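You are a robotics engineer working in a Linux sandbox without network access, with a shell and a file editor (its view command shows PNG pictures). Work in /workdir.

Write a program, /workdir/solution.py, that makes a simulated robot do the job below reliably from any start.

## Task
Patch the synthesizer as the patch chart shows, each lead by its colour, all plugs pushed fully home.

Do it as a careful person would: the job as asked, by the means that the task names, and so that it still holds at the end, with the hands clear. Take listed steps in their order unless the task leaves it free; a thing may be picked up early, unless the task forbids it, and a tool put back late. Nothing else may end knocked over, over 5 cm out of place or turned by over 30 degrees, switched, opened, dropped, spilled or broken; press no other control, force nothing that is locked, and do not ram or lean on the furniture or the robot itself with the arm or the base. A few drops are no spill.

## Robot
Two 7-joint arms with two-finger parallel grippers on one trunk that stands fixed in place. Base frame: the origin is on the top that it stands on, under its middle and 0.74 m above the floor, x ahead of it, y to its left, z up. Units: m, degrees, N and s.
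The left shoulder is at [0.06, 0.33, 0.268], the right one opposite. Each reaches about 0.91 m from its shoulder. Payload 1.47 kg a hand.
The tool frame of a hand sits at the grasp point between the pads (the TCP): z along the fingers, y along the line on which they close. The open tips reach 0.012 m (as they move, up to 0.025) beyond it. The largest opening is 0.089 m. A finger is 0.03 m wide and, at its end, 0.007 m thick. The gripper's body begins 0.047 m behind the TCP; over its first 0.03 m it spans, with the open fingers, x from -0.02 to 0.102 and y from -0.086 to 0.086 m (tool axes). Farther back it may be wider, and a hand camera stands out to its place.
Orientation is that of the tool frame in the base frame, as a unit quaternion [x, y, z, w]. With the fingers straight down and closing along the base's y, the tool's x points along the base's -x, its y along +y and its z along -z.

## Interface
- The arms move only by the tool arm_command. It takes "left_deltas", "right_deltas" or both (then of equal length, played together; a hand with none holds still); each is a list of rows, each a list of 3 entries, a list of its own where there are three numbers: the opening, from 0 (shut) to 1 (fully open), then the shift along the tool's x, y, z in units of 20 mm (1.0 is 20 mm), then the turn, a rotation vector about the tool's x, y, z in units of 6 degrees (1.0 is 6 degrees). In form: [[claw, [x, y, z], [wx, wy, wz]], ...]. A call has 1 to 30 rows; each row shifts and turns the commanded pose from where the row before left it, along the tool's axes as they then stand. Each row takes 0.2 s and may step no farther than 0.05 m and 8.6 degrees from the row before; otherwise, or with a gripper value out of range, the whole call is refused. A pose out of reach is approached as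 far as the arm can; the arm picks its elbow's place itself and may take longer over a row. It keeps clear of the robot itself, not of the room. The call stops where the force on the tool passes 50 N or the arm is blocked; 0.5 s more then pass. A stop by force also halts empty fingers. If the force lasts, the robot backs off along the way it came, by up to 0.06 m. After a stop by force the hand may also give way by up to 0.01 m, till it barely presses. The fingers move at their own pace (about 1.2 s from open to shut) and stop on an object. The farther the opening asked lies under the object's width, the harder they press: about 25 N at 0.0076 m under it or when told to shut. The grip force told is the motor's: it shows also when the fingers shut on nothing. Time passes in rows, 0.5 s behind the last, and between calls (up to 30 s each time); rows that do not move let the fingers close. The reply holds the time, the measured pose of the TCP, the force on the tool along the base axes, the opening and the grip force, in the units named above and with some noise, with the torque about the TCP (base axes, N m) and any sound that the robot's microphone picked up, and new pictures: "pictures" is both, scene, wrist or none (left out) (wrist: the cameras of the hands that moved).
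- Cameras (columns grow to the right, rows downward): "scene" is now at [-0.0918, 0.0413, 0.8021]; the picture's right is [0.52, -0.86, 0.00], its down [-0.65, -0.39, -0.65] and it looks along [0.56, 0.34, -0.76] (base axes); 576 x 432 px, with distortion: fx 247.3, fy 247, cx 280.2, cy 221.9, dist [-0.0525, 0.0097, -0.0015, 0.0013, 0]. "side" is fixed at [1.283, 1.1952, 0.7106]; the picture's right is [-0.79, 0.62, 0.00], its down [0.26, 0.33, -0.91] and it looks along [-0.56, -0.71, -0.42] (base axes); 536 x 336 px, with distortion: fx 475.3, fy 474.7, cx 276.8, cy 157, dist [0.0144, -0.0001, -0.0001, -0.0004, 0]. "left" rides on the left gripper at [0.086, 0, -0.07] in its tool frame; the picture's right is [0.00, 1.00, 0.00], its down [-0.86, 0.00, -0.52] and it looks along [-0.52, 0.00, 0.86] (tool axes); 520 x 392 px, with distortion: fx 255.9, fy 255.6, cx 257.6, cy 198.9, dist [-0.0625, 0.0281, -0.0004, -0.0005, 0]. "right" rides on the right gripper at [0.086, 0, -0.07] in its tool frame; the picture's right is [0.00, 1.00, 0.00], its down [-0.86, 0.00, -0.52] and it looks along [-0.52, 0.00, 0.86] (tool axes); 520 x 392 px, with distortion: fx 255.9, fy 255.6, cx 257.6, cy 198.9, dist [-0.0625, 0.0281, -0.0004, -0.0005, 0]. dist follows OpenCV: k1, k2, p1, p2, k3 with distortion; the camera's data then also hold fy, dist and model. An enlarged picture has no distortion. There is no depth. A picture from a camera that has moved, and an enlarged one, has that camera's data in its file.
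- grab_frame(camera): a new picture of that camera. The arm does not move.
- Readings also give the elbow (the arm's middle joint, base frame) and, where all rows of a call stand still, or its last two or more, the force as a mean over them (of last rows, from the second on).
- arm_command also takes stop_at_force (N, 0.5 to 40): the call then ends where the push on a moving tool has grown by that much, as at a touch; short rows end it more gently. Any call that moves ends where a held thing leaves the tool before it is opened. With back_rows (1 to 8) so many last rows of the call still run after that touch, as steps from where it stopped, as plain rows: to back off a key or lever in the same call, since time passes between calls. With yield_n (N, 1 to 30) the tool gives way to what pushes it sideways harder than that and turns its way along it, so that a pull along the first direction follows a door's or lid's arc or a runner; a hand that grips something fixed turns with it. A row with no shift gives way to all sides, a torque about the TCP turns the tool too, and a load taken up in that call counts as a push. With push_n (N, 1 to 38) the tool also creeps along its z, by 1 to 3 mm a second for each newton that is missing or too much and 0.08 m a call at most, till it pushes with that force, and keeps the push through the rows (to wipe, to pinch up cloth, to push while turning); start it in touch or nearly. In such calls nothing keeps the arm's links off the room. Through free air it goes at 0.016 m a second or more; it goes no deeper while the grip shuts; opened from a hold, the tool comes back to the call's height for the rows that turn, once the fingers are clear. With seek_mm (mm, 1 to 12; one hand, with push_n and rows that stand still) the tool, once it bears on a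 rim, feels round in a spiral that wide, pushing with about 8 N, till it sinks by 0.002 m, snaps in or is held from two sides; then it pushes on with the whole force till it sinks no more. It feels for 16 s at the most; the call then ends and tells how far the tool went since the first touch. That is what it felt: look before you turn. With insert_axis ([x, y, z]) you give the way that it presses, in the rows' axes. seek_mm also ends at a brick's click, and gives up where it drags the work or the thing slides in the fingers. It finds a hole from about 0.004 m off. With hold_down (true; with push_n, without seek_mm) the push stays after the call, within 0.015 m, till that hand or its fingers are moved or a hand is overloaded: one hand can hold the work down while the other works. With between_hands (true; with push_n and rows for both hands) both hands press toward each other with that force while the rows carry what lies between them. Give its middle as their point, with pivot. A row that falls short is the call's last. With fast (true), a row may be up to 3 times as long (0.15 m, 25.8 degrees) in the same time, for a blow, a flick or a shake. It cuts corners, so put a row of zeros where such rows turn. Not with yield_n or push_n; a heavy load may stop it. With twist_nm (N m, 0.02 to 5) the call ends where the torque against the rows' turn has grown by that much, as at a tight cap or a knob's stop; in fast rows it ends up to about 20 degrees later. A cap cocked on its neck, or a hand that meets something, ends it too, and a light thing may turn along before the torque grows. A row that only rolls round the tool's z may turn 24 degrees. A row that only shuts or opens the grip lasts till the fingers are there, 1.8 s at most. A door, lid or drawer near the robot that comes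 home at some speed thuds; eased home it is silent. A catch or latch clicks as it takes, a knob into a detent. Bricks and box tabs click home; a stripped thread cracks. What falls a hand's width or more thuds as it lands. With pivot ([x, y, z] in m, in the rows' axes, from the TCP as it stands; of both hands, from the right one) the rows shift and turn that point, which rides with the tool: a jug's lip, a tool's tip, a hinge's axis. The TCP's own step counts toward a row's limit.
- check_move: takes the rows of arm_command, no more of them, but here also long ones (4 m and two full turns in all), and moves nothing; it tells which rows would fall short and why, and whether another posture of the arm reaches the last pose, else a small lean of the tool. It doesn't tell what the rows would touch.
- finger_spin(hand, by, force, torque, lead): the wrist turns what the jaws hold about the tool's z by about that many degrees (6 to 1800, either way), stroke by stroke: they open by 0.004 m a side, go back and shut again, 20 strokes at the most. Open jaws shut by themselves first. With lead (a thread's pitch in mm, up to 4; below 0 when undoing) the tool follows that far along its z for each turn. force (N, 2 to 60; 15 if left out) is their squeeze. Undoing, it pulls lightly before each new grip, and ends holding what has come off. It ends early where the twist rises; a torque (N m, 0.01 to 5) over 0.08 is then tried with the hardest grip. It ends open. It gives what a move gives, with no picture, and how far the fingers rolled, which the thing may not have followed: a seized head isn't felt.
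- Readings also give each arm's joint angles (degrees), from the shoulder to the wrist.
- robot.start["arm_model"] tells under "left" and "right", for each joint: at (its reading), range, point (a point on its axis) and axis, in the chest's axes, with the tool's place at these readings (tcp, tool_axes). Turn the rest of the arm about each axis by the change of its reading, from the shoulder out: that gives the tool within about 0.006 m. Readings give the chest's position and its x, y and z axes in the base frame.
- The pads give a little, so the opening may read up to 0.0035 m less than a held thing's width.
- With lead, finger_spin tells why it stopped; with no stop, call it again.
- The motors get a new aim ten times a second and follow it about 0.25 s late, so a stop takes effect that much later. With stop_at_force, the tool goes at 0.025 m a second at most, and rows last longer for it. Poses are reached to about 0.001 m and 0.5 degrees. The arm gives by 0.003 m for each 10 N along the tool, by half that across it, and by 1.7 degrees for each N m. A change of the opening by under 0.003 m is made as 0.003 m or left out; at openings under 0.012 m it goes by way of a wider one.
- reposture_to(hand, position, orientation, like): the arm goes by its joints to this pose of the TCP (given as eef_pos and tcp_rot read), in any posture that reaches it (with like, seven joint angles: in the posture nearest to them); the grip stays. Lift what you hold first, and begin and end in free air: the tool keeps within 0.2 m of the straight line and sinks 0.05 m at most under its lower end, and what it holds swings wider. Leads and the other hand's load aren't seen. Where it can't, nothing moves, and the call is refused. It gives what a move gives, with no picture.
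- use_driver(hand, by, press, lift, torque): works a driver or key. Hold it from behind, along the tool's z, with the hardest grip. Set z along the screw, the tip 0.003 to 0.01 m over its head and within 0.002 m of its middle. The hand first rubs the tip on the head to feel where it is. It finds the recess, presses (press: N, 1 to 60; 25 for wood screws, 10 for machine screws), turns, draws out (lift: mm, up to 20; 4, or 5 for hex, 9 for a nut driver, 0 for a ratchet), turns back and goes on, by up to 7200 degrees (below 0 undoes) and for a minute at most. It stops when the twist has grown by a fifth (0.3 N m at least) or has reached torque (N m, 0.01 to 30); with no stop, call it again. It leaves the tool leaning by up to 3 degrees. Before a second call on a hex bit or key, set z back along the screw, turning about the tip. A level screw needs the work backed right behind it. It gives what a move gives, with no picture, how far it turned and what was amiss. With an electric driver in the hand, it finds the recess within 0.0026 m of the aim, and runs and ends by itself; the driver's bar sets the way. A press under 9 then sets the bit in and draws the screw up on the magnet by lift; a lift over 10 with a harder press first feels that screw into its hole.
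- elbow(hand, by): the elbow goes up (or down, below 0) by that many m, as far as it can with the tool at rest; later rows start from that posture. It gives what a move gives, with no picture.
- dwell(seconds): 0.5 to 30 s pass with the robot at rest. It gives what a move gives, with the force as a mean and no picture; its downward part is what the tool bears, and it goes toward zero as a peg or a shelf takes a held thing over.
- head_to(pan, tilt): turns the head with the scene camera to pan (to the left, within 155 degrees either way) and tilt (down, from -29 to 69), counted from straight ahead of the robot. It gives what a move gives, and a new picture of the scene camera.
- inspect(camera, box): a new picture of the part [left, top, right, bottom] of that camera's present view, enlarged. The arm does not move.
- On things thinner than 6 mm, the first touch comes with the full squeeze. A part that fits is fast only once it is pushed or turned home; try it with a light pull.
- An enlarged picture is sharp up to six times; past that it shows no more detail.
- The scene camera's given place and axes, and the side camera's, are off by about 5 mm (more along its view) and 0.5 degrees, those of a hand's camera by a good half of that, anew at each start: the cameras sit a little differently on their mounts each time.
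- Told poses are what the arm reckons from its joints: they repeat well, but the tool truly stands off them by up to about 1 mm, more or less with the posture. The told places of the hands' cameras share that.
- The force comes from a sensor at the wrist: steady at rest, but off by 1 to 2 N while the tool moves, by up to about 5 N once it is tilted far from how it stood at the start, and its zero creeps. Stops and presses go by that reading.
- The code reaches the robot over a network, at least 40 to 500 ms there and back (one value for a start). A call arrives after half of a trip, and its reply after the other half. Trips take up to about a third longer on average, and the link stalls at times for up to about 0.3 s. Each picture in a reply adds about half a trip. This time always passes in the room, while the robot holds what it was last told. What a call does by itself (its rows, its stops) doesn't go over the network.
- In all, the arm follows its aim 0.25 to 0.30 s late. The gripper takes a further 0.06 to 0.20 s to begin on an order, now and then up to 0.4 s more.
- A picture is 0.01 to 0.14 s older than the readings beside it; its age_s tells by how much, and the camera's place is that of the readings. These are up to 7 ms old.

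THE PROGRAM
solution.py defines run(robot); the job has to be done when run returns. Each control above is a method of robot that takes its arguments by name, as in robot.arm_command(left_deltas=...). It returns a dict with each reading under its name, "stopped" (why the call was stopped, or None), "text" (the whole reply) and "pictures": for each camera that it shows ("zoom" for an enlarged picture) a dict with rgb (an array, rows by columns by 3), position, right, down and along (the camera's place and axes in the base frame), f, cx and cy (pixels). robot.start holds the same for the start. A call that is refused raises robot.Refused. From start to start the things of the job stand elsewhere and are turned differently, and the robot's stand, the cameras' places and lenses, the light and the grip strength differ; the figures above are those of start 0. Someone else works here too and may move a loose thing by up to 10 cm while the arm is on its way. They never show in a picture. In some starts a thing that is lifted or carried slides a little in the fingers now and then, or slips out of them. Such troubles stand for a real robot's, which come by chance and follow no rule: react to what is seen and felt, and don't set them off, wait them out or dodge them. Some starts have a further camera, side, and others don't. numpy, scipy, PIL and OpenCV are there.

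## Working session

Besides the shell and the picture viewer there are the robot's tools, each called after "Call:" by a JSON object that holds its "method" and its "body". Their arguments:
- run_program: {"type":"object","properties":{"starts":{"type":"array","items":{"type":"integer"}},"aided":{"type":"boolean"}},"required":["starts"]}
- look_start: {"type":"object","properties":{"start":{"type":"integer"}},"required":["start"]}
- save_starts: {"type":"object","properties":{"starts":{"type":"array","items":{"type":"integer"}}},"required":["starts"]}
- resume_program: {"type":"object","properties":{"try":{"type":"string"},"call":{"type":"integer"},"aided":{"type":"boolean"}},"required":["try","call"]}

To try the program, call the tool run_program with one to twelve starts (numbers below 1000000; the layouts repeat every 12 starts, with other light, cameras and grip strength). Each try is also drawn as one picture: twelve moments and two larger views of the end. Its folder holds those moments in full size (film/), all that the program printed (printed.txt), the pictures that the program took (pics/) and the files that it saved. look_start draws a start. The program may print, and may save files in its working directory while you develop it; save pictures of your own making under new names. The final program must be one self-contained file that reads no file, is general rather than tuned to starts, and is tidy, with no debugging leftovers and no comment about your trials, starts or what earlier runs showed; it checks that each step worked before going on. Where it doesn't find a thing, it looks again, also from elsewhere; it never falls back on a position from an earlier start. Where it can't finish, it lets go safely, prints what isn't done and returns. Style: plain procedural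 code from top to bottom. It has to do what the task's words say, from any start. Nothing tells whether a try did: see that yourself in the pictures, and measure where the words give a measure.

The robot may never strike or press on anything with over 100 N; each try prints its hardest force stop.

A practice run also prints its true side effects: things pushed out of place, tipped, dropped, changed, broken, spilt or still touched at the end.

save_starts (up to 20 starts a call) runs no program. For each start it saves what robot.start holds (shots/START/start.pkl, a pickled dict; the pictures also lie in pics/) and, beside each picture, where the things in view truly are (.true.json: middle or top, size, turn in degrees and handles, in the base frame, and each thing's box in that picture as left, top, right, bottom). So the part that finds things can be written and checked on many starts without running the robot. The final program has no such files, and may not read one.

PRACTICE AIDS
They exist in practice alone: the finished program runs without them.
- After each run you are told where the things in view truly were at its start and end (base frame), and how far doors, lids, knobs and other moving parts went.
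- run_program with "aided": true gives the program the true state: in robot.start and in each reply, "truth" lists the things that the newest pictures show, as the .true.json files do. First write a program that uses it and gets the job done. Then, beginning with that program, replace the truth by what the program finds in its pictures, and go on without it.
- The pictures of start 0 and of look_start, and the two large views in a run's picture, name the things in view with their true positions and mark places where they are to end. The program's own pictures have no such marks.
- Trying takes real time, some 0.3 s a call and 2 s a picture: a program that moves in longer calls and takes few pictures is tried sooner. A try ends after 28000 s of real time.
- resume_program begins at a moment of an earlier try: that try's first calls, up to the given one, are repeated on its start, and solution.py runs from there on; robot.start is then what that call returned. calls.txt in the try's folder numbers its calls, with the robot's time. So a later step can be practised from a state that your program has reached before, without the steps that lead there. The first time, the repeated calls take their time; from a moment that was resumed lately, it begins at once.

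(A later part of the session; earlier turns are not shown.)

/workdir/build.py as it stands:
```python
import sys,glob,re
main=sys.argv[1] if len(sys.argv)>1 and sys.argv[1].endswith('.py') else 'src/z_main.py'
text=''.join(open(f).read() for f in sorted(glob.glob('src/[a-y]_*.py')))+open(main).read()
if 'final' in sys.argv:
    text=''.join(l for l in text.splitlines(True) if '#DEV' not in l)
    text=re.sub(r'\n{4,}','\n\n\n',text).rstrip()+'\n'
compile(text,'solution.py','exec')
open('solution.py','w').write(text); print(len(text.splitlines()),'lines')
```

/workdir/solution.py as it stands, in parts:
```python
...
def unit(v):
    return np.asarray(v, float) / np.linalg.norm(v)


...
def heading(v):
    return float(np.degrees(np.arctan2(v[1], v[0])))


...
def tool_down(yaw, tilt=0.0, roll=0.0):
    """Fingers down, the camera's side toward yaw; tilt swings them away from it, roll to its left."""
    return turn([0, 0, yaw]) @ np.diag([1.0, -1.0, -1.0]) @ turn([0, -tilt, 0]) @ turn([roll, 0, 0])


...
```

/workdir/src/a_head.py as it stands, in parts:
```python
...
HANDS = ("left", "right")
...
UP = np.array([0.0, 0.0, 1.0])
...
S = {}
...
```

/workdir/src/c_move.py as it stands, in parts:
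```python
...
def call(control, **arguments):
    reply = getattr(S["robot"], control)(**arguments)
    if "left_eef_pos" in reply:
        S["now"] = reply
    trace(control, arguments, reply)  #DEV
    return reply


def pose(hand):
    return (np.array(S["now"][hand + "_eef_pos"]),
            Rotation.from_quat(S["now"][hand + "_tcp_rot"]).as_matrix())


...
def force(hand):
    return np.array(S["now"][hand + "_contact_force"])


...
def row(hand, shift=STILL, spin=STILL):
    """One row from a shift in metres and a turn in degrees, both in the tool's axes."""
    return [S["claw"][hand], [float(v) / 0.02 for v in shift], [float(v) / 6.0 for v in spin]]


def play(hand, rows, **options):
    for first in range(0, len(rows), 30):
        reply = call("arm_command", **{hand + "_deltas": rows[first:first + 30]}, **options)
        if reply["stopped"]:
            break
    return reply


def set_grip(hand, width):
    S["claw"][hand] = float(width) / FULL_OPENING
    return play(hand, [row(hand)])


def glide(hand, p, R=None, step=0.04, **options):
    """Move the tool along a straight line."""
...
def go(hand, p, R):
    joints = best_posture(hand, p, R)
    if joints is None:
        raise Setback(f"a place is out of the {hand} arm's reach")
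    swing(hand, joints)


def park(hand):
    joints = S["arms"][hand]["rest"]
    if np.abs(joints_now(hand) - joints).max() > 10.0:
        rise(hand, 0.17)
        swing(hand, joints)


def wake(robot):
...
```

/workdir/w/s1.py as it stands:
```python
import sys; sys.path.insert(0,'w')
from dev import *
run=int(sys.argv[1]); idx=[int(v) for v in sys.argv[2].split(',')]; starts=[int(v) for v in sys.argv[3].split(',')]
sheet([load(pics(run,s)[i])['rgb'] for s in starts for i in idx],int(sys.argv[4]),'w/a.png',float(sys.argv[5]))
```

View /workdir/w/a.png

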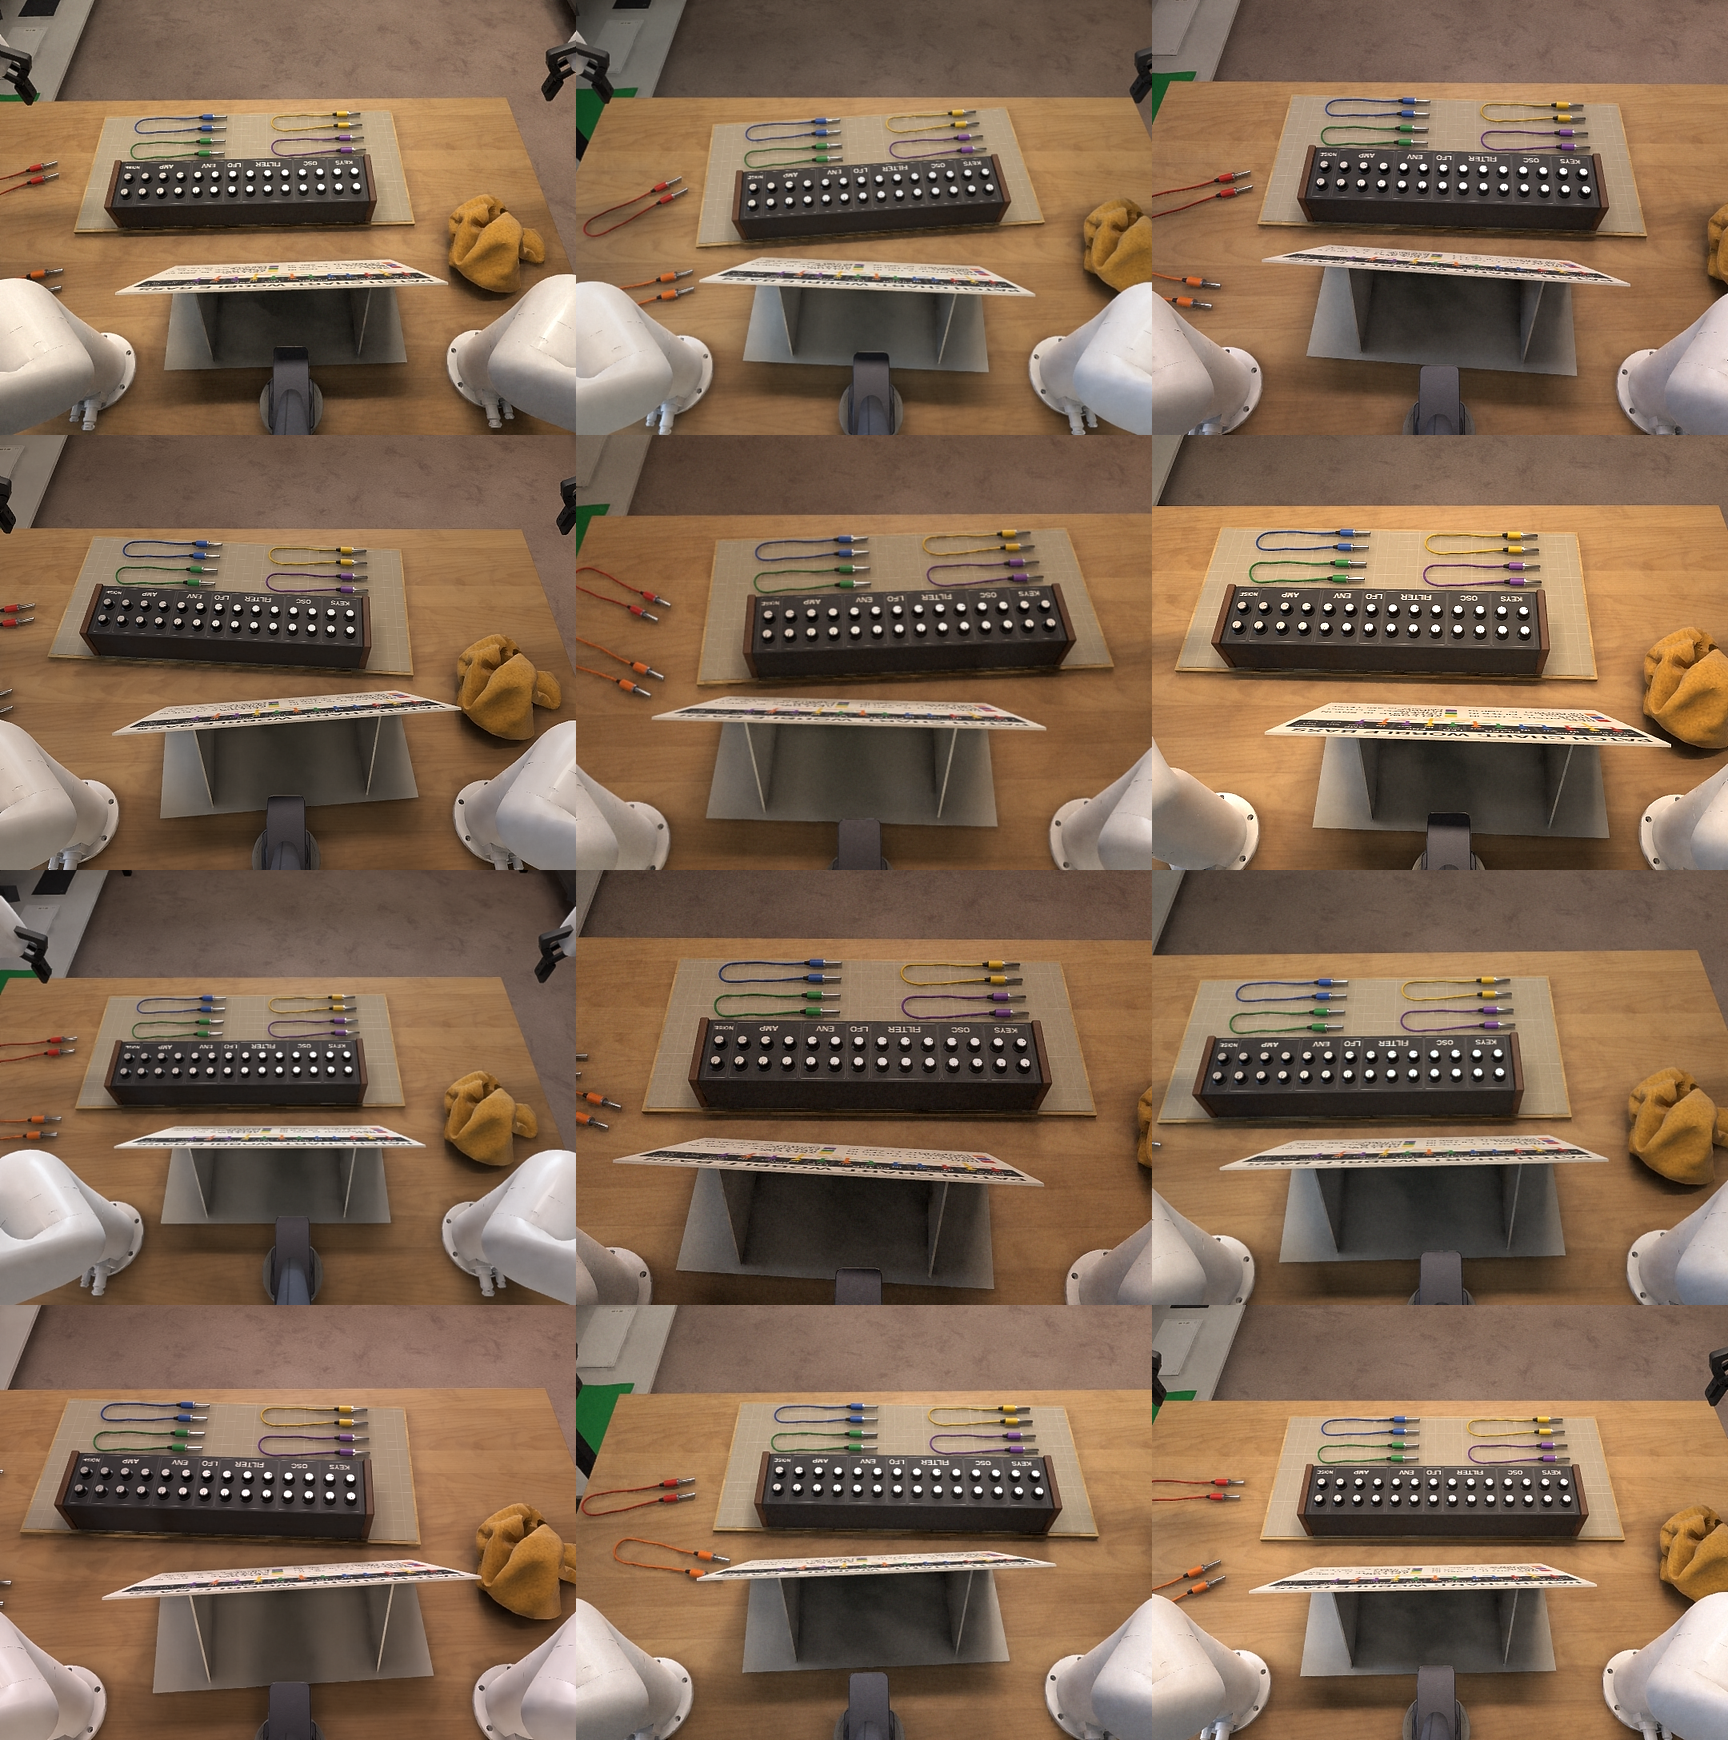

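```bash
cd /workdir; cat > src/y_dev.py <<'E'
def log(*a):  #DEV
    with open("log.txt", "a") as f:  #DEV
        print("%6.1f" % S["now"]["time"], *[np.round(v, 4).tolist() if isinstance(v, (np.ndarray, float)) else v for v in a], file=f)  #DEV
def trace(control, arguments, reply):  #DEV
    S["calls"] = S.get("calls", 0) + 1  #DEV
    S["shots"] = S.get("shots", 0) + len(reply.get("pictures", {}))  #DEV
    notes = [l for l in reply.get("text", "").split("\n") if not l.startswith(("left_", "right_", "chest", "head pan", "time", "hardest", "taken")) and "joints allow" not in l]  #DEV
    hand = arguments.get("hand") or ("left" if "left_deltas" in arguments else "right" if "right_deltas" in arguments else None)  #DEV
    if hand:  #DEV
        log("   #%d" % S["calls"], control[:3], hand[0].upper(), reply[hand + "_eef_pos"], [int(v) for v in reply[hand + "_joint angles"]], "F", reply[hand + "_contact_force"], reply[hand + "_grip_width"], reply["stopped"] or "", notes or "")  #DEV
    elif control != "check_move":  #DEV
        log("   #%d" % S["calls"], control, arguments.get("camera", ""), "pic", S["shots"] - 1)  #DEV
E
cat > w/e2.py <<'E'
def tr(r,name='green patch plug'):
    return [np.array(t['centre']) for t in r.get('truth',[]) if name in t['name']]
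def run(robot):
    wake(robot)
    for h in HANDS: park(h)
    r=call('head_to',pan=0,tilt=58)
    G=sorted(tr(r) if len(tr(r))==2 else tr(robot.start),key=lambda p:p[0]); log(G)
    n=unit(G[1]-G[0]); t=np.cross(UP,n); yaw=heading(n)
    J6=G[0]-0.072*n-0.134*t; J6[2]=0.048
    def at(u,v,z): 
        p=J6+(u-6)*0.034*t+v*n; p[2]=z; return p
    P=G[1]+0.016*t
    S['claw']['left']=0.3
    go('left',P+[0,0,0.11],tool_down(yaw+90)); set_grip('left',0.027)
    glide('left',P+[0,0,0.02]); set_grip('left',0); call('inspect',camera='left',box=[170,215,346,347])
    glide('left',P+[0,0,0.24])
    go('left',at(7.5,0.09,0.38),tool_down(yaw,0,-15))
    glide('left',at(7.5,0.09,0.15),tool_down(yaw))
    glide('left',at(7,0.06,0.068),tool_down(yaw))
    call('inspect',camera='left',box=[170,215,346,347])
    def attempt(dy,dz,tilt=0,dyaw=0):
        R=tool_down(yaw+dyaw,tilt)
        tip=at(7,0.006,0.048+dz)+dy*t
        glide('left',tip-R@[-0.05,0,0.02],R)
        p0=pose('left')[0]; f0=force('left')
        r=play('left',[row('left',R.T@(-n*0.0015))]*18,stop_at_force=9)
        p=pose('left')[0]; f=force('left')-f0
        log('TEST',dy,dz,tilt,dyaw,'depth %.1f'%(((p0-p)@n-0.006)*1e3),'side %.1f %.1f'%((p-p0)@t*1e3,(p-p0)[2]*1e3),'F',np.round([f@n,f@t,f[2]],1),r['stopped'])
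        glide('left',p0,step=0.004)
    for dz in (0,1,-1,2,-2,3,-3,4,-4,5.5,-5.5): attempt(0,dz*1e-3)
    call('inspect',camera='left',box=[170,215,346,347])
    for dy in (1,-1,2,-2,3,-3,4,-4): attempt(dy*1e-3,0)
    call('inspect',camera='left',box=[170,215,346,347])
    for dyaw in (3,-3,6,-6): attempt(0,0,0,dyaw)
    for tilt in (3,-3,6,-6,10,-10):
        attempt(0,0,tilt); call('inspect',camera='left',box=[170,215,346,347])
E
python3 build.py w/e2.py
```

```text
403 lines
```

Call:
{"method": "run_program", "body": {"starts": [0,3], "aided": true}}

```text
start 0: the program ran to its end; ended at 172 s after 108 calls; force stops 0; side effects: synth green lead a is still touched; picture: runs/010_start0/film.png
truly, at the start (base frame, m): red patch lead middle [0.441, 0.655, 0.003]; red patch plug middle [0.497, 0.558, 0.007], turned -8.0 degrees; red patch plug middle [0.464, 0.545, 0.007], turned -150.0 degrees; yellow patch lead middle [0.617, -0.027, 0.015]; yellow patch plug middle [0.638, -0.137, 0.019], turned -7.0 degrees; yellow patch plug middle [0.602, -0.138, 0.019], turned -167.0 degrees; blue patch lead middle [0.612, 0.293, 0.015]; blue patch plug middle [0.632, 0.183, 0.019], turned -14.0 degrees; blue patch plug middle [0.596, 0.182, 0.019], turned -145.0 degrees; green patch lead middle [0.536, 0.292, 0.015]; green patch plug middle [0.557, 0.181, 0.019], turned -13.0 degrees; green patch plug middle [0.521, 0.18, 0.019], turned -160.0 degrees; orange patch lead middle [0.2, 0.58, 0.003]; orange patch plug middle [0.239, 0.475, 0.007], turned 2.0 degrees; orange patch plug middle [0.204, 0.468, 0.007], turned -157.0 degrees; purple patch lead middle [0.542, -0.028, 0.015]
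truly, at the end (base frame, m): red patch lead middle [0.441, 0.655, 0.003]; red patch plug middle [0.497, 0.558, 0.007], turned -8.0 degrees; red patch plug middle [0.464, 0.545, 0.007], turned -150.0 degrees; yellow patch lead middle [0.617, -0.027, 0.015]; yellow patch plug middle [0.638, -0.137, 0.019], turned -11.0 degrees; yellow patch plug middle [0.602, -0.138, 0.019], turned -83.0 degrees; blue patch lead middle [0.612, 0.293, 0.015]; blue patch plug middle [0.632, 0.183, 0.019], turned -46.0 degrees; blue patch plug middle [0.596, 0.182, 0.019], turned -135.0 degrees; green patch lead middle [0.599, 0.092, 0.034]; green patch plug middle [0.482, 0.077, 0.056], turned -35.0 degrees; green patch plug middle [0.511, 0.17, 0.019], turned -114.0 degrees; orange patch lead middle [0.2, 0.58, 0.003]; orange patch plug middle [0.239, 0.475, 0.007], turned 2.0 degrees; orange patch plug middle [0.204, 0.468, 0.007], turned -157.0 degrees; purple patch lead middle [0.542, -0.028, 0.015]

start 3: the program ran to its end; ended at 155 s after 108 calls; force stops 0; side effects: synth green lead a is still touched; picture: runs/010_start3/film.png
truly, at the start (base frame, m): red patch lead middle [0.433, 0.657, 0.003]; red patch plug middle [0.475, 0.553, 0.007], turned -16.0 degrees; red patch plug middle [0.44, 0.545, 0.007], turned -158.0 degrees; yellow patch lead middle [0.612, -0.03, 0.015]; yellow patch plug middle [0.624, -0.142, 0.019], turned -11.0 degrees; yellow patch plug middle [0.588, -0.14, 0.019], turned -172.0 degrees; blue patch lead middle [0.63, 0.29, 0.015]; blue patch plug middle [0.642, 0.178, 0.019], turned -18.0 degrees; blue patch plug middle [0.606, 0.18, 0.019], turned -150.0 degrees; green patch lead middle [0.555, 0.294, 0.015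]; green patch plug middle [0.567, 0.182, 0.019], turned -17.0 degrees; green patch plug middle [0.531, 0.184, 0.019], turned -164.0 degrees; orange patch lead middle [0.222, 0.636, 0.003]; orange patch plug middle [0.276, 0.538, 0.007], turned 11.0 degrees; orange patch plug middle [0.242, 0.526, 0.007], turned -148.0 degrees; purple patch lead middle [0.537, -0.026, 0.015]
truly, at the end (base frame, m): red patch lead middle [0.433, 0.657, 0.003]; red patch plug middle [0.475, 0.553, 0.007], turned -16.0 degrees; red patch plug middle [0.44, 0.545, 0.007], turned -158.0 degrees; yellow patch lead middle [0.612, -0.03, 0.015]; yellow patch plug middle [0.624, -0.142, 0.019], turned -19.0 degrees; yellow patch plug middle [0.588, -0.14, 0.019], turned -131.0 degrees; blue patch lead middle [0.63, 0.29, 0.015]; blue patch plug middle [0.642, 0.178, 0.019], turned -20.0 degrees; blue patch plug middle [0.606, 0.18, 0.019], turned -37.0 degrees; green patch lead middle [0.602, 0.091, 0.034]; green patch plug middle [0.483, 0.087, 0.056], turned -41.0 degrees; green patch plug middle [0.519, 0.17, 0.019], turned -116.0 degrees; orange patch lead middle [0.222, 0.636, 0.003]; orange patch plug middle [0.276, 0.538, 0.007], turned 11.0 degrees; orange patch plug middle [0.242, 0.526, 0.007], turned -148.0 degrees; purple patch lead middle [0.537, -0.026, 0.015]
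```

```bash
cd /workdir; ls runs/010_start0; grep -h TEST runs/010_start0/log.txt | cut -c1-150; echo;  grep -h TEST runs/010_start3/log.txt | cut -c1-150; python3 w/s1.py 10 1,2,3,4,5,6,7,8,9,10 0 5 0.7
```

```text
calls.txt
film
film.png
log.txt
pics
printed.txt
solution.py
  30.4 TEST 0 0.0 0 0 depth 17.5 side 0.4 0.8 F [5.5, -0.6, -1.0] None
  37.3 TEST 0 0.001 0 0 depth 11.8 side 0.9 0.0 F [0.3, 0.2, -0.7] stopped in row 17 (left hand): the force on the tool changed by as much as was aske
  43.7 TEST 0 -0.001 0 0 depth 9.5 side 0.2 0.1 F [0.5, 0.4, -0.5] stopped in row 15 (left hand): the force on the tool changed by as much as was aske
  48.3 TEST 0 0.002 0 0 depth -3.4 side 0.9 0.2 F [0.1, -0.0, 0.1] stopped in row 7 (left hand): the force on the tool changed by as much as was asked
  54.5 TEST 0 -0.002 0 0 depth 14.2 side 0.3 0.8 F [1.4, -0.2, 0.5] stopped in row 18 (left hand): the force on the tool changed by as much as was ask
  59.5 TEST 0 0.003 0 0 depth -3.4 side 0.8 0.1 F [1.0, -0.2, -0.1] stopped in row 7 (left hand): the force on the tool changed by as much as was aske
  65.9 TEST 0 -0.003 0 0 depth 14.8 side 1.2 1.1 F [0.7, 0.1, 1.4] stopped in row 18 (left hand): the force on the tool changed by as much as was aske
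  70.6 TEST 0 0.004 0 0 depth -4.9 side 0.9 0.0 F [1.0, 0.2, -0.2] stopped in row 6 (left hand): the force on the tool changed by as much as was asked
  76.5 TEST 0 -0.004 0 0 depth 12.2 side 0.1 1.5 F [0.2, -0.4, -0.2] stopped in row 17 (left hand): the force on the tool changed by as much as was as
  81.3 TEST 0 0.0055 0 0 depth -2.5 side 0.1 1.8 F [-0.3, 0.6, 3.2] stopped in row 7 (left hand): the force on the tool changed by as much as was aske
  84.9 TEST 0 -0.0055 0 0 depth -5.8 side 0.1 0.1 F [-1.5, 0.0, -1.4] stopped in row 5 (left hand): the force on the tool changed by as much as was as
  89.5 TEST 0.001 0 0 0 depth -0.3 side -0.6 0.6 F [0.2, -0.3, 0.1] stopped in row 8 (left hand): the force on the tool changed by as much as was aske
  94.2 TEST -0.001 0 0 0 depth 1.2 side -0.1 -0.2 F [-0.0, -0.8, -0.4] stopped in row 9 (left hand): the force on the tool changed by as much as was a
  98.6 TEST 0.002 0 0 0 depth 0.2 side -0.4 -0.1 F [-0.0, -0.4, -0.1] stopped in row 8 (left hand): the force on the tool changed by as much as was as
 103.1 TEST -0.002 0 0 0 depth 1.7 side 0.3 -0.1 F [0.9, 0.1, -0.1] stopped in row 9 (left hand): the force on the tool changed by as much as was aske
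 107.0 TEST 0.003 0 0 0 depth -5.2 side 0.5 0.1 F [-0.9, 2.4, 0.0] stopped in row 6 (left hand): the force on the tool changed by as much as was asked
 111.5 TEST -0.003 0 0 0 depth 2.5 side 0.7 -0.6 F [-0.1, 0.4, -1.1] stopped in row 9 (left hand): the force on the tool changed by as much as was ask
 115.5 TEST 0.004 0 0 0 depth -5.0 side 0.2 1.2 F [-2.8, 4.1, 0.9] stopped in row 5 (left hand): the force on the tool changed by as much as was asked
 119.1 TEST -0.004 0 0 0 depth -5.8 side 1.3 -1.5 F [0.4, 0.2, -0.7] stopped in row 5 (left hand): the force on the tool changed by as much as was ask
 123.8 TEST 0 0 0 3 depth 0.2 side 0.5 0.2 F [0.5, -0.0, -0.1] stopped in row 8 (left hand): the force on the tool changed by as much as was asked; th
 128.3 TEST 0 0 0 -3 depth 2.3 side -1.0 -0.5 F [0.7, -0.7, -0.6] stopped in row 9 (left hand): the force on the tool changed by as much as was asked;
 133.0 TEST 0 0 0 6 depth -0.2 side -0.6 -0.4 F [1.1, -0.1, -0.6] stopped in row 8 (left hand): the force on the tool changed by as much as was asked;
 137.8 TEST 0 0 0 -6 depth -0.0 side 0.7 0.9 F [0.8, 0.5, 0.1] stopped in row 9 (left hand): the force on the tool changed by as much as was asked; th
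 142.8 TEST 0 0 3 0 depth 2.9 side -0.3 -0.2 F [1.2, -0.6, -1.6] stopped in row 10 (left hand): the force on the tool changed by as much as was asked;
 147.7 TEST 0 0 -3 0 depth -0.4 side 0.1 0.5 F [1.4, -0.7, 0.7] stopped in row 9 (left hand): the force on the tool changed by as much as was asked; t
 154.4 TEST 0 0 6 0 depth 11.2 side 1.3 0.6 F [0.8, 0.7, 1.0] stopped in row 16 (left hand): the force on the tool changed by as much as was asked; th
 159.3 TEST 0 0 -6 0 depth -5.2 side 0.6 0.0 F [0.7, 0.9, -0.2] stopped in row 5 (left hand): the force on the tool changed by as much as was asked; t
 165.2 TEST 0 0 10 0 depth 6.7 side 0.7 1.5 F [-1.4, 0.2, 2.6] stopped in row 13 (left hand): the force on the tool changed by as much as was asked; t
 170.5 TEST 0 0 -10 0 depth -1.7 side 1.3 -0.6 F [1.6, 0.1, -0.6] stopped in row 7 (left hand): the force on the tool changed by as much as was asked;

  29.7 TEST 0 0.0 0 0 depth 16.9 side -0.6 -0.5 F [0.6, -1.2, -0.5] stopped in row 18 (left hand): the force on the tool changed by as much as was ask
  36.2 TEST 0 0.001 0 0 depth 12.0 side -0.9 -0.4 F [1.6, -1.1, -1.3] stopped in row 16 (left hand): the force on the tool changed by as much as was a
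  43.0 TEST 0 -0.001 0 0 depth 17.3 side 0.2 1.4 F [8.6, 0.1, -0.7] None
  47.4 TEST 0 0.002 0 0 depth -5.2 side 0.2 0.1 F [1.0, 0.1, -0.5] stopped in row 5 (left hand): the force on the tool changed by as much as was asked
  52.1 TEST 0 -0.002 0 0 depth 5.3 side -0.1 0.5 F [0.0, -0.5, 0.2] stopped in row 12 (left hand): the force on the tool changed by as much as was ask
  56.1 TEST 0 0.003 0 0 depth -6.0 side 0.6 0.4 F [-1.8, -0.0, 0.2] stopped in row 5 (left hand): the force on the tool changed by as much as was aske
  61.6 TEST 0 -0.003 0 0 depth 10.2 side -0.2 0.5 F [1.6, 0.1, -0.2] stopped in row 16 (left hand): the force on the tool changed by as much as was as
  65.8 TEST 0 0.004 0 0 depth -6.0 side 0.7 -0.2 F [0.4, 0.1, 0.3] stopped in row 5 (left hand): the force on the tool changed by as much as was asked
  71.6 TEST 0 -0.004 0 0 depth 12.1 side -0.2 0.8 F [0.3, -0.3, 0.7] stopped in row 17 (left hand): the force on the tool changed by as much as was as
  76.0 TEST 0 0.0055 0 0 depth -4.0 side -0.1 1.2 F [1.1, 1.1, 1.6] stopped in row 6 (left hand): the force on the tool changed by as much as was aske
  81.1 TEST 0 -0.0055 0 0 depth 9.3 side 0.7 -0.6 F [0.1, -0.2, -1.1] stopped in row 14 (left hand): the force on the tool changed by as much as was a
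  85.3 TEST 0.001 0 0 0 depth -5.0 side 0.1 1.2 F [-0.7, 1.7, 2.1] stopped in row 5 (left hand): the force on the tool changed by as much as was asked
  88.9 TEST -0.001 0 0 0 depth -2.4 side -0.6 -0.8 F [0.8, -0.5, -2.1] stopped in row 6 (left hand): the force on the tool changed by as much as was a
  92.2 TEST 0.002 0 0 0 depth -4.5 side 0.3 0.5 F [0.1, 0.6, 0.0] stopped in row 5 (left hand): the force on the tool changed by as much as was asked;
  95.8 TEST -0.002 0 0 0 depth -2.1 side -0.0 -0.1 F [0.6, -0.3, -0.3] stopped in row 6 (left hand): the force on the tool changed by as much as was a
  99.2 TEST 0.003 0 0 0 depth -4.6 side -0.2 0.5 F [-0.1, 1.1, 0.6] stopped in row 5 (left hand): the force on the tool changed by as much as was aske
 103.1 TEST -0.003 0 0 0 depth -2.3 side -0.3 -0.3 F [0.4, -2.0, -0.7] stopped in row 6 (left hand): the force on the tool changed by as much as was a
 106.7 TEST 0.004 0 0 0 depth -4.2 side 0.3 0.4 F [-0.5, 2.3, 1.7] stopped in row 6 (left hand): the force on the tool changed by as much as was asked
 110.3 TEST -0.004 0 0 0 depth -3.1 side -0.9 -0.4 F [0.5, -0.6, -0.3] stopped in row 6 (left hand): the force on the tool changed by as much as was a
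 114.0 TEST 0 0 0 3 depth -4.9 side 0.2 0.1 F [-0.0, 0.7, 0.5] stopped in row 5 (left hand): the force on the tool changed by as much as was asked; th
 117.5 TEST 0 0 0 -3 depth -4.1 side 0.4 0.0 F [-0.1, -0.3, -1.6] stopped in row 5 (left hand): the force on the tool changed by as much as was asked;
 121.3 TEST 0 0 0 6 depth -4.9 side -0.3 0.0 F [0.6, -1.5, -0.8] stopped in row 5 (left hand): the force on the tool changed by as much as was asked; 
 124.8 TEST 0 0 0 -6 depth -5.2 side 0.8 0.1 F [1.1, 1.3, 1.0] stopped in row 5 (left hand): the force on the tool changed by as much as was asked; th
 128.6 TEST 0 0 3 0 depth -1.6 side 0.4 0.5 F [-0.0, 0.1, 0.1] stopped in row 7 (left hand): the force on the tool changed by as much as was asked; th
 132.5 TEST 0 0 -3 0 depth -4.7 side 0.2 -0.1 F [0.9, -0.0, -0.6] stopped in row 5 (left hand): the force on the tool changed by as much as was asked;
 137.0 TEST 0 0 6 0 depth 0.7 side 0.0 0.2 F [1.3, -0.0, -0.5] stopped in row 9 (left hand): the force on the tool changed by as much as was asked; th
 141.0 TEST 0 0 -6 0 depth -5.0 side 0.4 0.8 F [0.2, -0.6, -0.6] stopped in row 5 (left hand): the force on the tool changed by as much as was asked; 
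 147.3 TEST 0 0 10 0 depth 7.3 side -0.3 2.3 F [-1.8, 0.4, 3.6] stopped in row 13 (left hand): the force on the tool changed by as much as was asked; 
 152.7 TEST 0 0 -10 0 depth -3.9 side -0.2 -1.6 F [1.1, -0.3, -1.5] stopped in row 5 (left hand): the force on the tool changed by as much as was aske
```

View /workdir/w/a.png

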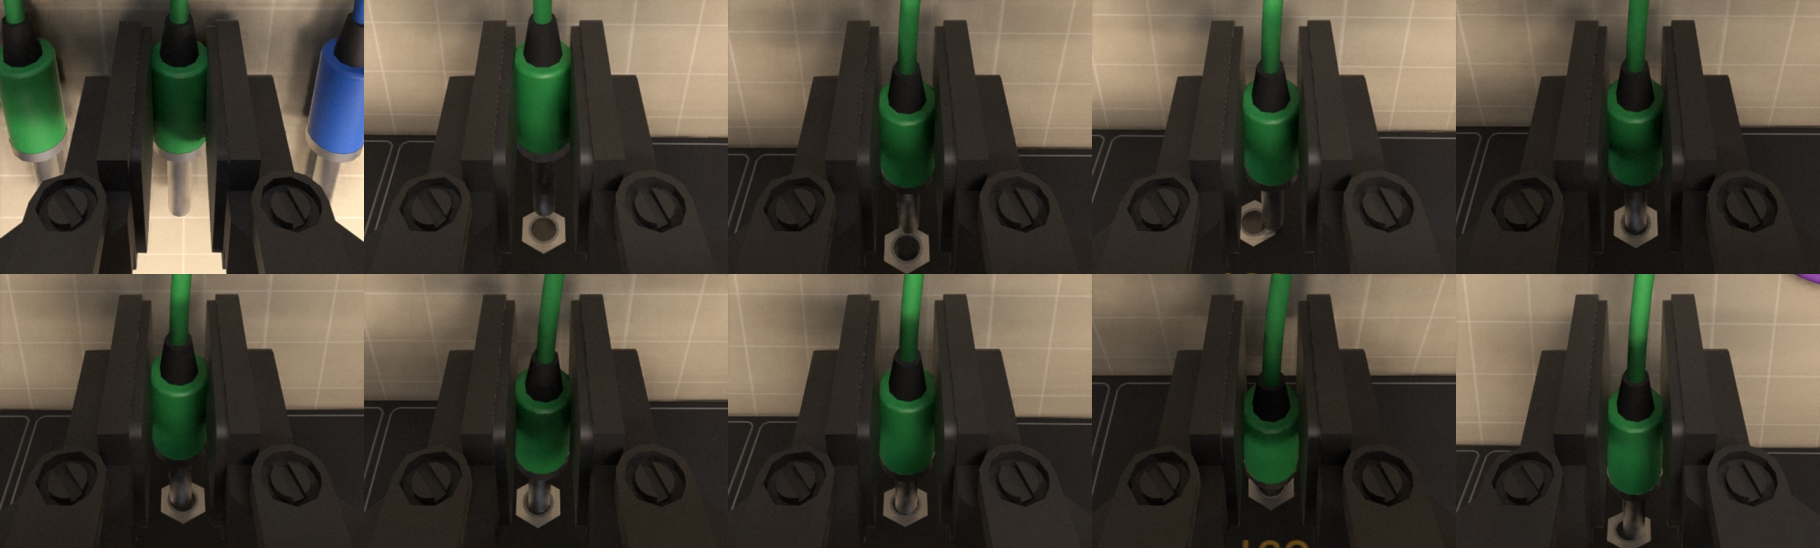

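```bash
cd /workdir; grep -n "def run" -A70 runs/008_start0/solution.py | cut -c1-220; grep -v "^ *$" runs/008_start12/printed.txt | tail -62 | cut -c1-200
```

```text
82:def run(robot):
83-    S['r']=robot.start; t0=time.time()
84-    a=Arm(robot.start,'left')
85-    print(robot.start.get('truth',[])[:2])
86-    has='side' in robot.start['pictures']
87-    def look(X,h=80):
88-        r=robot.grab_frame(camera='scene'); tr(r)
89-        if has: side(robot,X,h)
90-    swivel(robot,a,'left',65)
91-    go(robot,'left',[0.45,0.3,0.3],down(180-80),0.3)
92-    jgo(robot,a,'left',[0.557,0.197,0.15],down(90),45)
93-    go(robot,'left',[0.557,0.197,0.039],down(90),0.3)
94-    show(robot.arm_command(left_deltas=[[0,Z,Z]]))
95-    for z in (0.10,0.18,0.28):
96-        go(robot,'left',[0.557,0.197,z],down(90),0); look([0.557,0.25,z-0.08])
97-    robot.dwell(seconds=2); look([0.557,0.25,0.2])
98-    jgo(robot,a,'left',[0.55,0.045,0.28],down(0),45); look([0.6,0.045,0.2])
99-    robot.grab_frame(camera='left')
100-    for z in (0.18,0.12,0.068):
101-        go(robot,'left',[0.55,0.045,z],down(0),0); look([0.6,0.045,z-0.03])
102-        robot.grab_frame(camera='left')
103-    go(robot,'left',[0.506,0.045,0.068],down(0),0); look([0.55,0.045,0.04])
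104-    robot.grab_frame(camera='left')
105-    print(time.time()-t0)
[{'name': 'red patch lead', 'centre': [0.441, 0.655, 0.003], 'corners': [[0.403, 0.703, 0.002], [0.452, 0.575, 0.007], [0.486, 0.588, 0.007], [0.433, 0.719, 0.002]], 'top_z': 0.007}, {'name': 'red pat
swivel [  65.   -57.8  -32.3  125.3  -28.1  106.2 -142.1] [63.8, -57.3, -31.9, 125.5, -27.6, 105.6, -142.9] 1.2 [0.3168, 0.3365, 0.3747]
go left [0.45 0.3  0.3 ] err [-14.4   4.    7.2] [ 0.16  0.01 -8.39] None [145.0, -105.7, -24.6, 112.8, -77.0, 155.7, -175.3] [-0.2, 0.5, -0.2] 0.0269 4.1
jgo [  45.    15.6  -32.1  113.5   10.2   53.6 -262.3] [32.8, 48.4, -36.5, 66.8, -152.4, -73.1, -91.9] 9.5 [0.5569, 0.1966, 0.1498] None
go left [0.557 0.197 0.039] err [ 0.4 -0.3  1.3] [ 0.    0.16 -0.16] None [31.9, 55.2, -33.0, 73.4, -149.2, -60.2, -94.8] [0.0, 0.5, 0.3] 0.0269 10.8
12.3 [0.5577, 0.1966, 0.0404] [0.71, 0.705, 0.002, 0.001] [0.1, 0.2, 0.2] [-0.04, 0.02, 0.01] 0.014 28.1 None ['the left upper arm leant on something, up to 28 N']
go left [0.557 0.197 0.1  ] err [-1.2  1.  -1.4] [ 0.16 -0.16 -0.16] None [32.6, 50.6, -34.9, 71.7, -150.9, -66.5, -93.7] [-0.1, 0.2, -0.4] 0.0136 13.3
   T [('green patch lead', None, None), ('green patch plug', None, None), ('green patch plug', None, None)]
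go left [0.557 0.197 0.18 ] err [ 0.6 -0.6  0.1] [ 0.16 -0.16 -0.32] None [32.1, 47.7, -37.1, 62.8, -152.6, -77.6, -91.0] [-0.6, 0.0, -0.6] 0.0136 15.2
   T [('green patch lead', None, None), ('green patch plug', None, None), ('green patch plug', None, None)]
go left [0.557 0.197 0.28 ] err [ 0.  -0.3  0.3] [-0.16  0.    0.32] None [20.2, 49.3, -18.1, 36.8, -166.4, -95.0, -80.8] [-0.1, -0.4, -0.1] 0.0136 17.6
   T [('green patch lead', None, None), ('green patch plug', None, None), ('green patch plug', None, None)]
   T [('green patch lead', None, None), ('green patch plug', None, None), ('green patch plug', None, None)]
Traceback (most recent call last):
  File "solution.py", line 98, in run
    jgo(robot,a,'left',[0.55,0.045,0.28],down(0),45); look([0.6,0.045,0.2])
    ~~~^^^^^^^^^^^^^^^^^^^^^^^^^^^^^^^^^^^^^^^^^^^^^
  File "solution.py", line 78, in jgo
    r=S['r']=robot.reposture_to(hand=hand,position=[float(v) for v in p],orientation=list(Rot.from_matrix(R).as_quat()),like=list(q))
             ~~~~~~~~~~~~~~~~~~^^^^^^^^^^^^^^^^^^^^^^^^^^^^^^^^^^^^^^^^^^^^^^^^^^^^^^^^^^^^^^^^^^^^^^^^^^^^^^^^^^^^^^^^^^^^^^^^^^^^^^
Refused: -3581.380978262102 is not a number from -1000 to 1000
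```

```bash
cd /workdir; ls -la --time-style=full-iso runs/*/solution.py | head -30; grep -l "snap" runs/*/printed.txt; grep -l "snap" runs/*/solution.py w/*.py; ls runs
```

```text
-rw-r--r-- 1 agent agent  2417 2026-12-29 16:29:21.201795726 +0000 runs/002_start0/solution.py
-rw-r--r-- 1 agent agent  5522 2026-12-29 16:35:03.851479053 +0000 runs/003_start0/solution.py
-rw-r--r-- 1 agent agent  4728 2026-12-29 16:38:12.753565459 +0000 runs/004_start0/solution.py
-rw-r--r-- 1 agent agent  5789 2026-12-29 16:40:59.659367848 +0000 runs/005_start0/solution.py
-rw-r--r-- 1 agent agent  5527 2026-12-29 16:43:56.368956095 +0000 runs/006_start0/solution.py
-rw-r--r-- 1 agent agent  5482 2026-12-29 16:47:02.021481208 +0000 runs/007_start0/solution.py
-rw-r--r-- 1 agent agent  5679 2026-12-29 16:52:26.963056688 +0000 runs/008_start0/solution.py
-rw-r--r-- 1 agent agent  5679 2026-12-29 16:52:22.382208692 +0000 runs/008_start12/solution.py
-rw-r--r-- 1 agent agent  5679 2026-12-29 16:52:22.584730664 +0000 runs/008_start24/solution.py
-rw-r--r-- 1 agent agent 13244 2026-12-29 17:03:48.243165863 +0000 runs/009_start0/solution.py
-rw-r--r-- 1 agent agent 13244 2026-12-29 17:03:30.041944591 +0000 runs/009_start1/solution.py
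-rw-r--r-- 1 agent agent 13244 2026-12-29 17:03:14.427387754 +0000 runs/009_start10/solution.py
-rw-r--r-- 1 agent agent 13244 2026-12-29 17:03:14.323843260 +0000 runs/009_start11/solution.py
-rw-r--r-- 1 agent agent 13244 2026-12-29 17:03:42.556949530 +0000 runs/009_start2/solution.py
-rw-r--r-- 1 agent agent 13244 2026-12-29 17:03:14.153486356 +0000 runs/009_start3/solution.py
-rw-r--r-- 1 agent agent 13244 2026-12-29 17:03:27.569214017 +0000 runs/009_start4/solution.py
-rw-r--r-- 1 agent agent 13244 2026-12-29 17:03:45.826659432 +0000 runs/009_start5/solution.py
-rw-r--r-- 1 agent agent 13244 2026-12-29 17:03:27.519000002 +0000 runs/009_start6/solution.py
-rw-r--r-- 1 agent agent 13244 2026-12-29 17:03:43.297904734 +0000 runs/009_start7/solution.py
-rw-r--r-- 1 agent agent 13244 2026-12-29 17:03:14.544084308 +0000 runs/009_start8/solution.py
-rw-r--r-- 1 agent agent 13244 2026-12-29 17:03:27.686578182 +0000 runs/009_start9/solution.py
-rw-r--r-- 1 agent agent 16327 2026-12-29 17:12:39.220417360 +0000 runs/010_start0/solution.py
-rw-r--r-- 1 agent agent 16327 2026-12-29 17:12:34.132647858 +0000 runs/010_start3/solution.py
runs/007_start0/printed.txt
002_start0
003_start0
004_start0
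005_start0
006_start0
007_start0
008_start0
008_start12
008_start24
009_start0
009_start1
009_start10
009_start11
009_start2
009_start3
009_start4
009_start5
009_start6
009_start7
009_start8
009_start9
010_start0
010_start3
```

```bash
cd /workdir; grep -n "def run" -A60 runs/007_start0/solution.py | cut -c1-240; cat runs/007_start0/printed.txt | cut -c1-220 | head -70
```

```text
80:def run(robot):
81-    S['r']=robot.start
82-    t0=time.time()
83-    J=np.array([0.4515,0.0453,0.0465])
84-    r=robot.start
85-    pref=np.array([0.4831,0.0449,0.0678]); Rref=down(1.2)
86-    for i in range(24):
87-        p,R=pose(r,'left'); F=Rref.T@np.array(r['left_contact_force']); e=Rref.T@(pref-p)
88-        rv=np.degrees(Rot.from_matrix(R.T@Rref).as_rotvec())
89-        d=e*0.6+F*0.00012; d[0]=-0.0012
90-        r=robot.arm_command(left_deltas=[[0,list(d/0.02),list(rv*0.8/6)]]);print('cmd',(d*1000).round(2).tolist(),(rv*0.8).round(2).tolist());show(r); print('     R',r['right_eef_pos'],r['right_contact_force'],r['left_joint angles'])
91-        if r['left_contact_force'][0]>36: break
92-    robot.inspect(camera='left',box=[190,210,326,312])
93-    side(robot,J,25)
94-    show(robot.arm_command(left_deltas=[[0,[0.7,0,0],Z]]))
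95-    show(robot.arm_command(left_deltas=[[0.22,Z,Z]]))
96-    show(robot.arm_command(left_deltas=[[0.22,[0.2,0,-1.5],Z]]))
97-    robot.inspect(camera='left',box=[190,180,326,282])
98-    side(robot,J,25)
99-    print(time.time()-t0)
cmd [-1.2, 0.33, 0.79] [0.1, -0.92, 0.32]
47.8 [0.4827, 0.0451, 0.068] [1.0, 0.014, 0.004, 0.004] [13.1, -0.9, -2.8] [-0.01, -0.4, 0.06] 0.0141 25.2 None []
     R [0.3252, 0.0348, 0.0804] [-0.2, 0.4, -0.6] [51.9, 21.2, -18.6, 119.4, 10.2, 40.2, 28.4]
cmd [-1.2, 0.27, 0.46] [0.37, -0.36, 0.32]
48.8 [0.4821, 0.0446, 0.068] [1.0, 0.01, 0.003, -0.001] [15.3, -2.4, -4.0] [-0.07, -0.46, 0.13] 0.0141 25.0 None []
     R [0.3252, 0.0348, 0.0804] [-0.4, 0.6, -0.2] [52.1, 21.4, -18.6, 119.1, 9.8, 40.7, 28.4]
cmd [-1.2, 0.16, 0.6] [-0.09, -0.28, -0.04]
49.7 [0.482, 0.0446, 0.0676] [1.0, 0.011, -0.001, -0.002] [16.3, -1.0, -2.5] [-0.04, -0.53, 0.05] 0.0141 24.8 None []
     R [0.3251, 0.0348, 0.0804] [-0.2, 0.6, -0.6] [51.9, 21.7, -18.5, 118.5, 10.0, 41.5, 28.3]
cmd [-1.2, -0.01, 0.18] [-0.18, 0.09, 0.05]
50.6 [0.4812, 0.045, 0.0679] [1.0, 0.012, 0.004, 0.003] [18.3, -1.4, -2.8] [-0.04, -0.49, 0.09] 0.0141 24.9 None []
     R [0.3251, 0.0348, 0.0804] [-1.0, 0.5, 0.0] [51.9, 21.1, -18.5, 119.5, 10.2, 40.3, 28.3]
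cmd [-1.2, 0.3, 0.4] [0.28, -0.36, 0.14]
51.5 [0.4812, 0.0447, 0.0676] [1.0, 0.01, 0.001, 0.002] [19.0, -2.1, -3.7] [-0.03, -0.59, 0.12] 0.0141 24.8 None []
     R [0.3251, 0.0348, 0.0804] [-0.9, 0.7, -0.4] [51.8, 21.3, -18.3, 119.1, 10.2, 40.9, 28.0]
cmd [-1.2, 0.2, 0.32] [0.18, -0.09, -0.04]
52.4 [0.4787, 0.0445, 0.0676] [1.0, 0.01, -0.001, -0.002] [16.9, -0.5, -2.9] [0.0, -0.5, 0.04] 0.0141 24.7 None []
     R [0.3251, 0.0348, 0.0804] [-1.6, -0.1, 0.5] [52.1, 21.2, -18.4, 119.2, 9.8, 41.3, 28.5]
cmd [-1.2, -0.08, 0.23] [-0.18, 0.09, -0.04]
53.4 [0.477, 0.0446, 0.0677] [1.0, 0.01, -0.002, -0.003] [16.5, -1.0, -2.9] [-0.04, -0.52, 0.07] 0.0141 25.0 None []
     R [0.325, 0.0348, 0.0804] [-1.3, 0.3, 0.1] [52.2, 21.1, -18.4, 119.4, 9.7, 41.2, 28.7]
cmd [-1.2, 0.06, 0.29] [-0.28, 0.18, -0.04]
54.3 [0.4762, 0.0446, 0.0678] [1.0, 0.01, 0.0, 0.001] [15.7, 0.5, 0.3] [0.0, -0.34, 0.0] 0.0141 24.5 None []
     R [0.325, 0.0348, 0.0804] [-1.6, 0.3, -0.1] [52.2, 20.7, -18.3, 120.0, 9.9, 40.6, 28.5]
cmd [-1.2, -0.11, -0.04] [0.09, 0.0, -0.04]
55.3 [0.4742, 0.0444, 0.0678] [1.0, 0.01, 0.0, 0.001] [15.8, -0.7, -0.2] [-0.02, -0.35, 0.05] 0.0141 24.4 None []
     R [0.325, 0.0348, 0.0804] [-1.4, 0.4, -0.4] [52.3, 20.5, -18.3, 120.3, 9.9, 40.5, 28.6]
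cmd [-1.2, -0.06, 0.02] [0.09, 0.0, -0.04]
56.2 [0.4739, 0.0442, 0.0678] [1.0, 0.009, -0.002, -0.003] [15.2, 0.2, 0.1] [0.0, -0.36, -0.02] 0.0141 25.4 None []
     R [0.325, 0.0348, 0.0804] [-1.5, 0.5, -0.3] [52.4, 20.7, -18.4, 119.9, 9.5, 41.1, 29.0]
cmd [-1.2, -0.29, -0.01] [-0.28, 0.18, -0.13]
57.1 [0.4725, 0.0446, 0.0681] [1.0, 0.01, 0.0, 0.001] [15.5, -0.4, 0.2] [0.01, -0.32, 0.04] 0.0141 25.2 None ['heard: snap']
     R [0.325, 0.0348, 0.0804] [-1.6, 0.5, -0.6] [52.4, 20.2, -18.3, 120.7, 9.8, 40.4, 28.8]
cmd [-1.2, 0.04, 0.16] [0.09, 0.0, -0.04]
58.1 [0.4718, 0.0447, 0.068] [1.0, 0.01, 0.0, 0.002] [15.8, -1.1, -0.5] [-0.03, -0.33, 0.06] 0.0141 24.9 None []
     R [0.3249, 0.0348, 0.0804] [-1.9, 0.4, -0.3] [52.4, 20.1, -18.3, 120.9, 9.8, 40.2, 28.9]
cmd [-1.2, 0.19, 0.18] [0.18, 0.0, -0.04]
59.1 [0.4713, 0.0446, 0.0681] [1.0, 0.011, 0.002, -0.001] [19.3, -1.0, -2.0] [-0.05, -0.46, -0.01] 0.0141 24.8 None []
     R [0.3249, 0.0348, 0.0804] [-2.3, 0.0, 0.2] [52.7, 20.0, -18.4, 121.0, 9.3, 40.1, 29.4]
cmd [-1.2, 0.14, 0.42] [-0.09, -0.18, 0.05]
60.0 [0.4712, 0.0444, 0.0679] [1.0, 0.01, 0.003, 0.001] [18.9, 0.6, 0.3] [0.04, -0.5, -0.05] 0.0141 24.7 None []
     R [0.3249, 0.0348, 0.0804] [-2.4, 0.2, 0.5] [52.7, 19.9, -18.4, 121.2, 9.5, 40.0, 29.3]
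cmd [-1.2, -0.17, 0.02] [0.09, -0.27, -0.04]
61.0 [0.4712, 0.0444, 0.068] [1.0, 0.011, 0.002, 0.001] [21.8, -0.8, -1.6] [-0.02, -0.6, -0.03] 0.0141 24.9 None []
     R [0.3249, 0.0348, 0.0804] [-2.1, 0.2, -0.1] [52.6, 19.9, -18.3, 121.2, 9.5, 40.0, 29.3]
cmd [-1.2, 0.0, 0.31] [0.09, -0.18, 0.05]
61.9 [0.4703, 0.0446, 0.0682] [1.0, 0.011, 0.003, 0.002] [23.7, -1.8, -2.4] [-0.06, -0.58, -0.02] 0.0141 25.2 None []
     R [0.3244, 0.0348, 0.0804] [-3.2, 0.3, -0.2] [52.7, 19.7, -18.3, 121.4, 9.6, 39.8, 29.3]
cmd [-1.2, 0.26, 0.53] [0.19, -0.27, 0.05]
62.8 [0.4702, 0.0445, 0.0682] [1.0, 0.011, 0.003, 0.0] [24.9, -2.2, -3.4] [-0.07, -0.64, -0.06] 0.0141 24.6 None []
     R [0.3243, 0.0348, 0.0804] [-3.7, 0.0, 0.2] [52.8, 19.8, -18.4, 121.2, 9.3, 40.0, 29.7]
cmd [-1.2, 0.25, 0.65] [0.0, -0.27, 0.05]
63.7 [0.4699, 0.0444, 0.0682] [1.0, 0.012, -0.001, -0.002] [25.3, -1.0, -1.5] [-0.03, -0.7, -0.09] 0.0141 25.0 None []
     R [0.324, 0.0347, 0.0806] [-4.6, -0.8, 0.6] [52.7, 20.0, -18.3, 120.9, 9.4, 40.6, 29.6]
cmd [-1.2, 0.05, 0.42] [-0.18, 0.09, 0.14]
64.7 [0.4691, 0.0444, 0.0685] [1.0, 0.01, -0.002, 0.002] [26.9, -1.9, -2.4] [-0.04, -0.64, -0.02] 0.0141 25.0 None []
     R [0.3231, 0.0348, 0.0804] [-5.8, -0.7, 1.2] [52.5, 19.8, -18.1, 121.1, 9.8, 40.4, 28.9]
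cmd [-1.2, 0.17, 0.71] [0.18, 0.19, -0.04]
65.7 [0.469, 0.0443, 0.0685] [1.0, 0.01, -0.002, 0.0] [27.7, -1.5, -1.3] [-0.07, -0.57, -0.08] 0.0141 25.3 None []
     R [0.3231, 0.0349, 0.0804] [-6.0, -0.7, 1.1] [52.6, 19.9, -18.2, 121.1, 9.6, 40.5, 29.2]
cmd [-1.2, 0.07, 0.58] [-0.0, 0.18, -0.04]
66.6 [0.4688, 0.0444, 0.0685] [1.0, 0.011, 0.0, 0.001] [28.2, -0.5, 0.7] [0.01, -0.47, -0.13] 0.0141 24.8 None []
     R [0.3231, 0.0349, 0.0804] [-6.2, -0.8, 1.1] [52.6, 19.7, -18.2, 121.3, 9.6, 40.2, 29.4]
cmd [-1.2, 0.01, 0.34] [0.09, 0.0, 0.05]
67.5 [0.4682, 0.0443, 0.0684] [1.0, 0.009, 0.003, 0.0] [29.9, -1.5, -1.0] [-0.06, -0.6, -0.06] 0.0141 24.7 None []
     R [0.3228, 0.0349, 0.0804] [-6.3, -0.6, 1.3] [52.9, 19.5, -18.3, 121.8, 9.1, 39.7, 29.7]
cmd [-1.2, 0.08, 0.48] [0.0, -0.27, -0.13]
68.4 [0.4669, 0.0439, 0.0683] [1.0, 0.01, 0.003, 0.001] [29.9, -0.7, -0.6] [-0.03, -0.63, -0.14] 0.0141 24.9 None []
     R [0.3221, 0.035, 0.0802] [-7.5, -1.1, 1.7] [53.0, 19.4, -18.2, 121.9, 9.2, 39.7, 29.8]
cmd [-1.2, -0.24, 0.37] [0.09, -0.27, -0.04]
```

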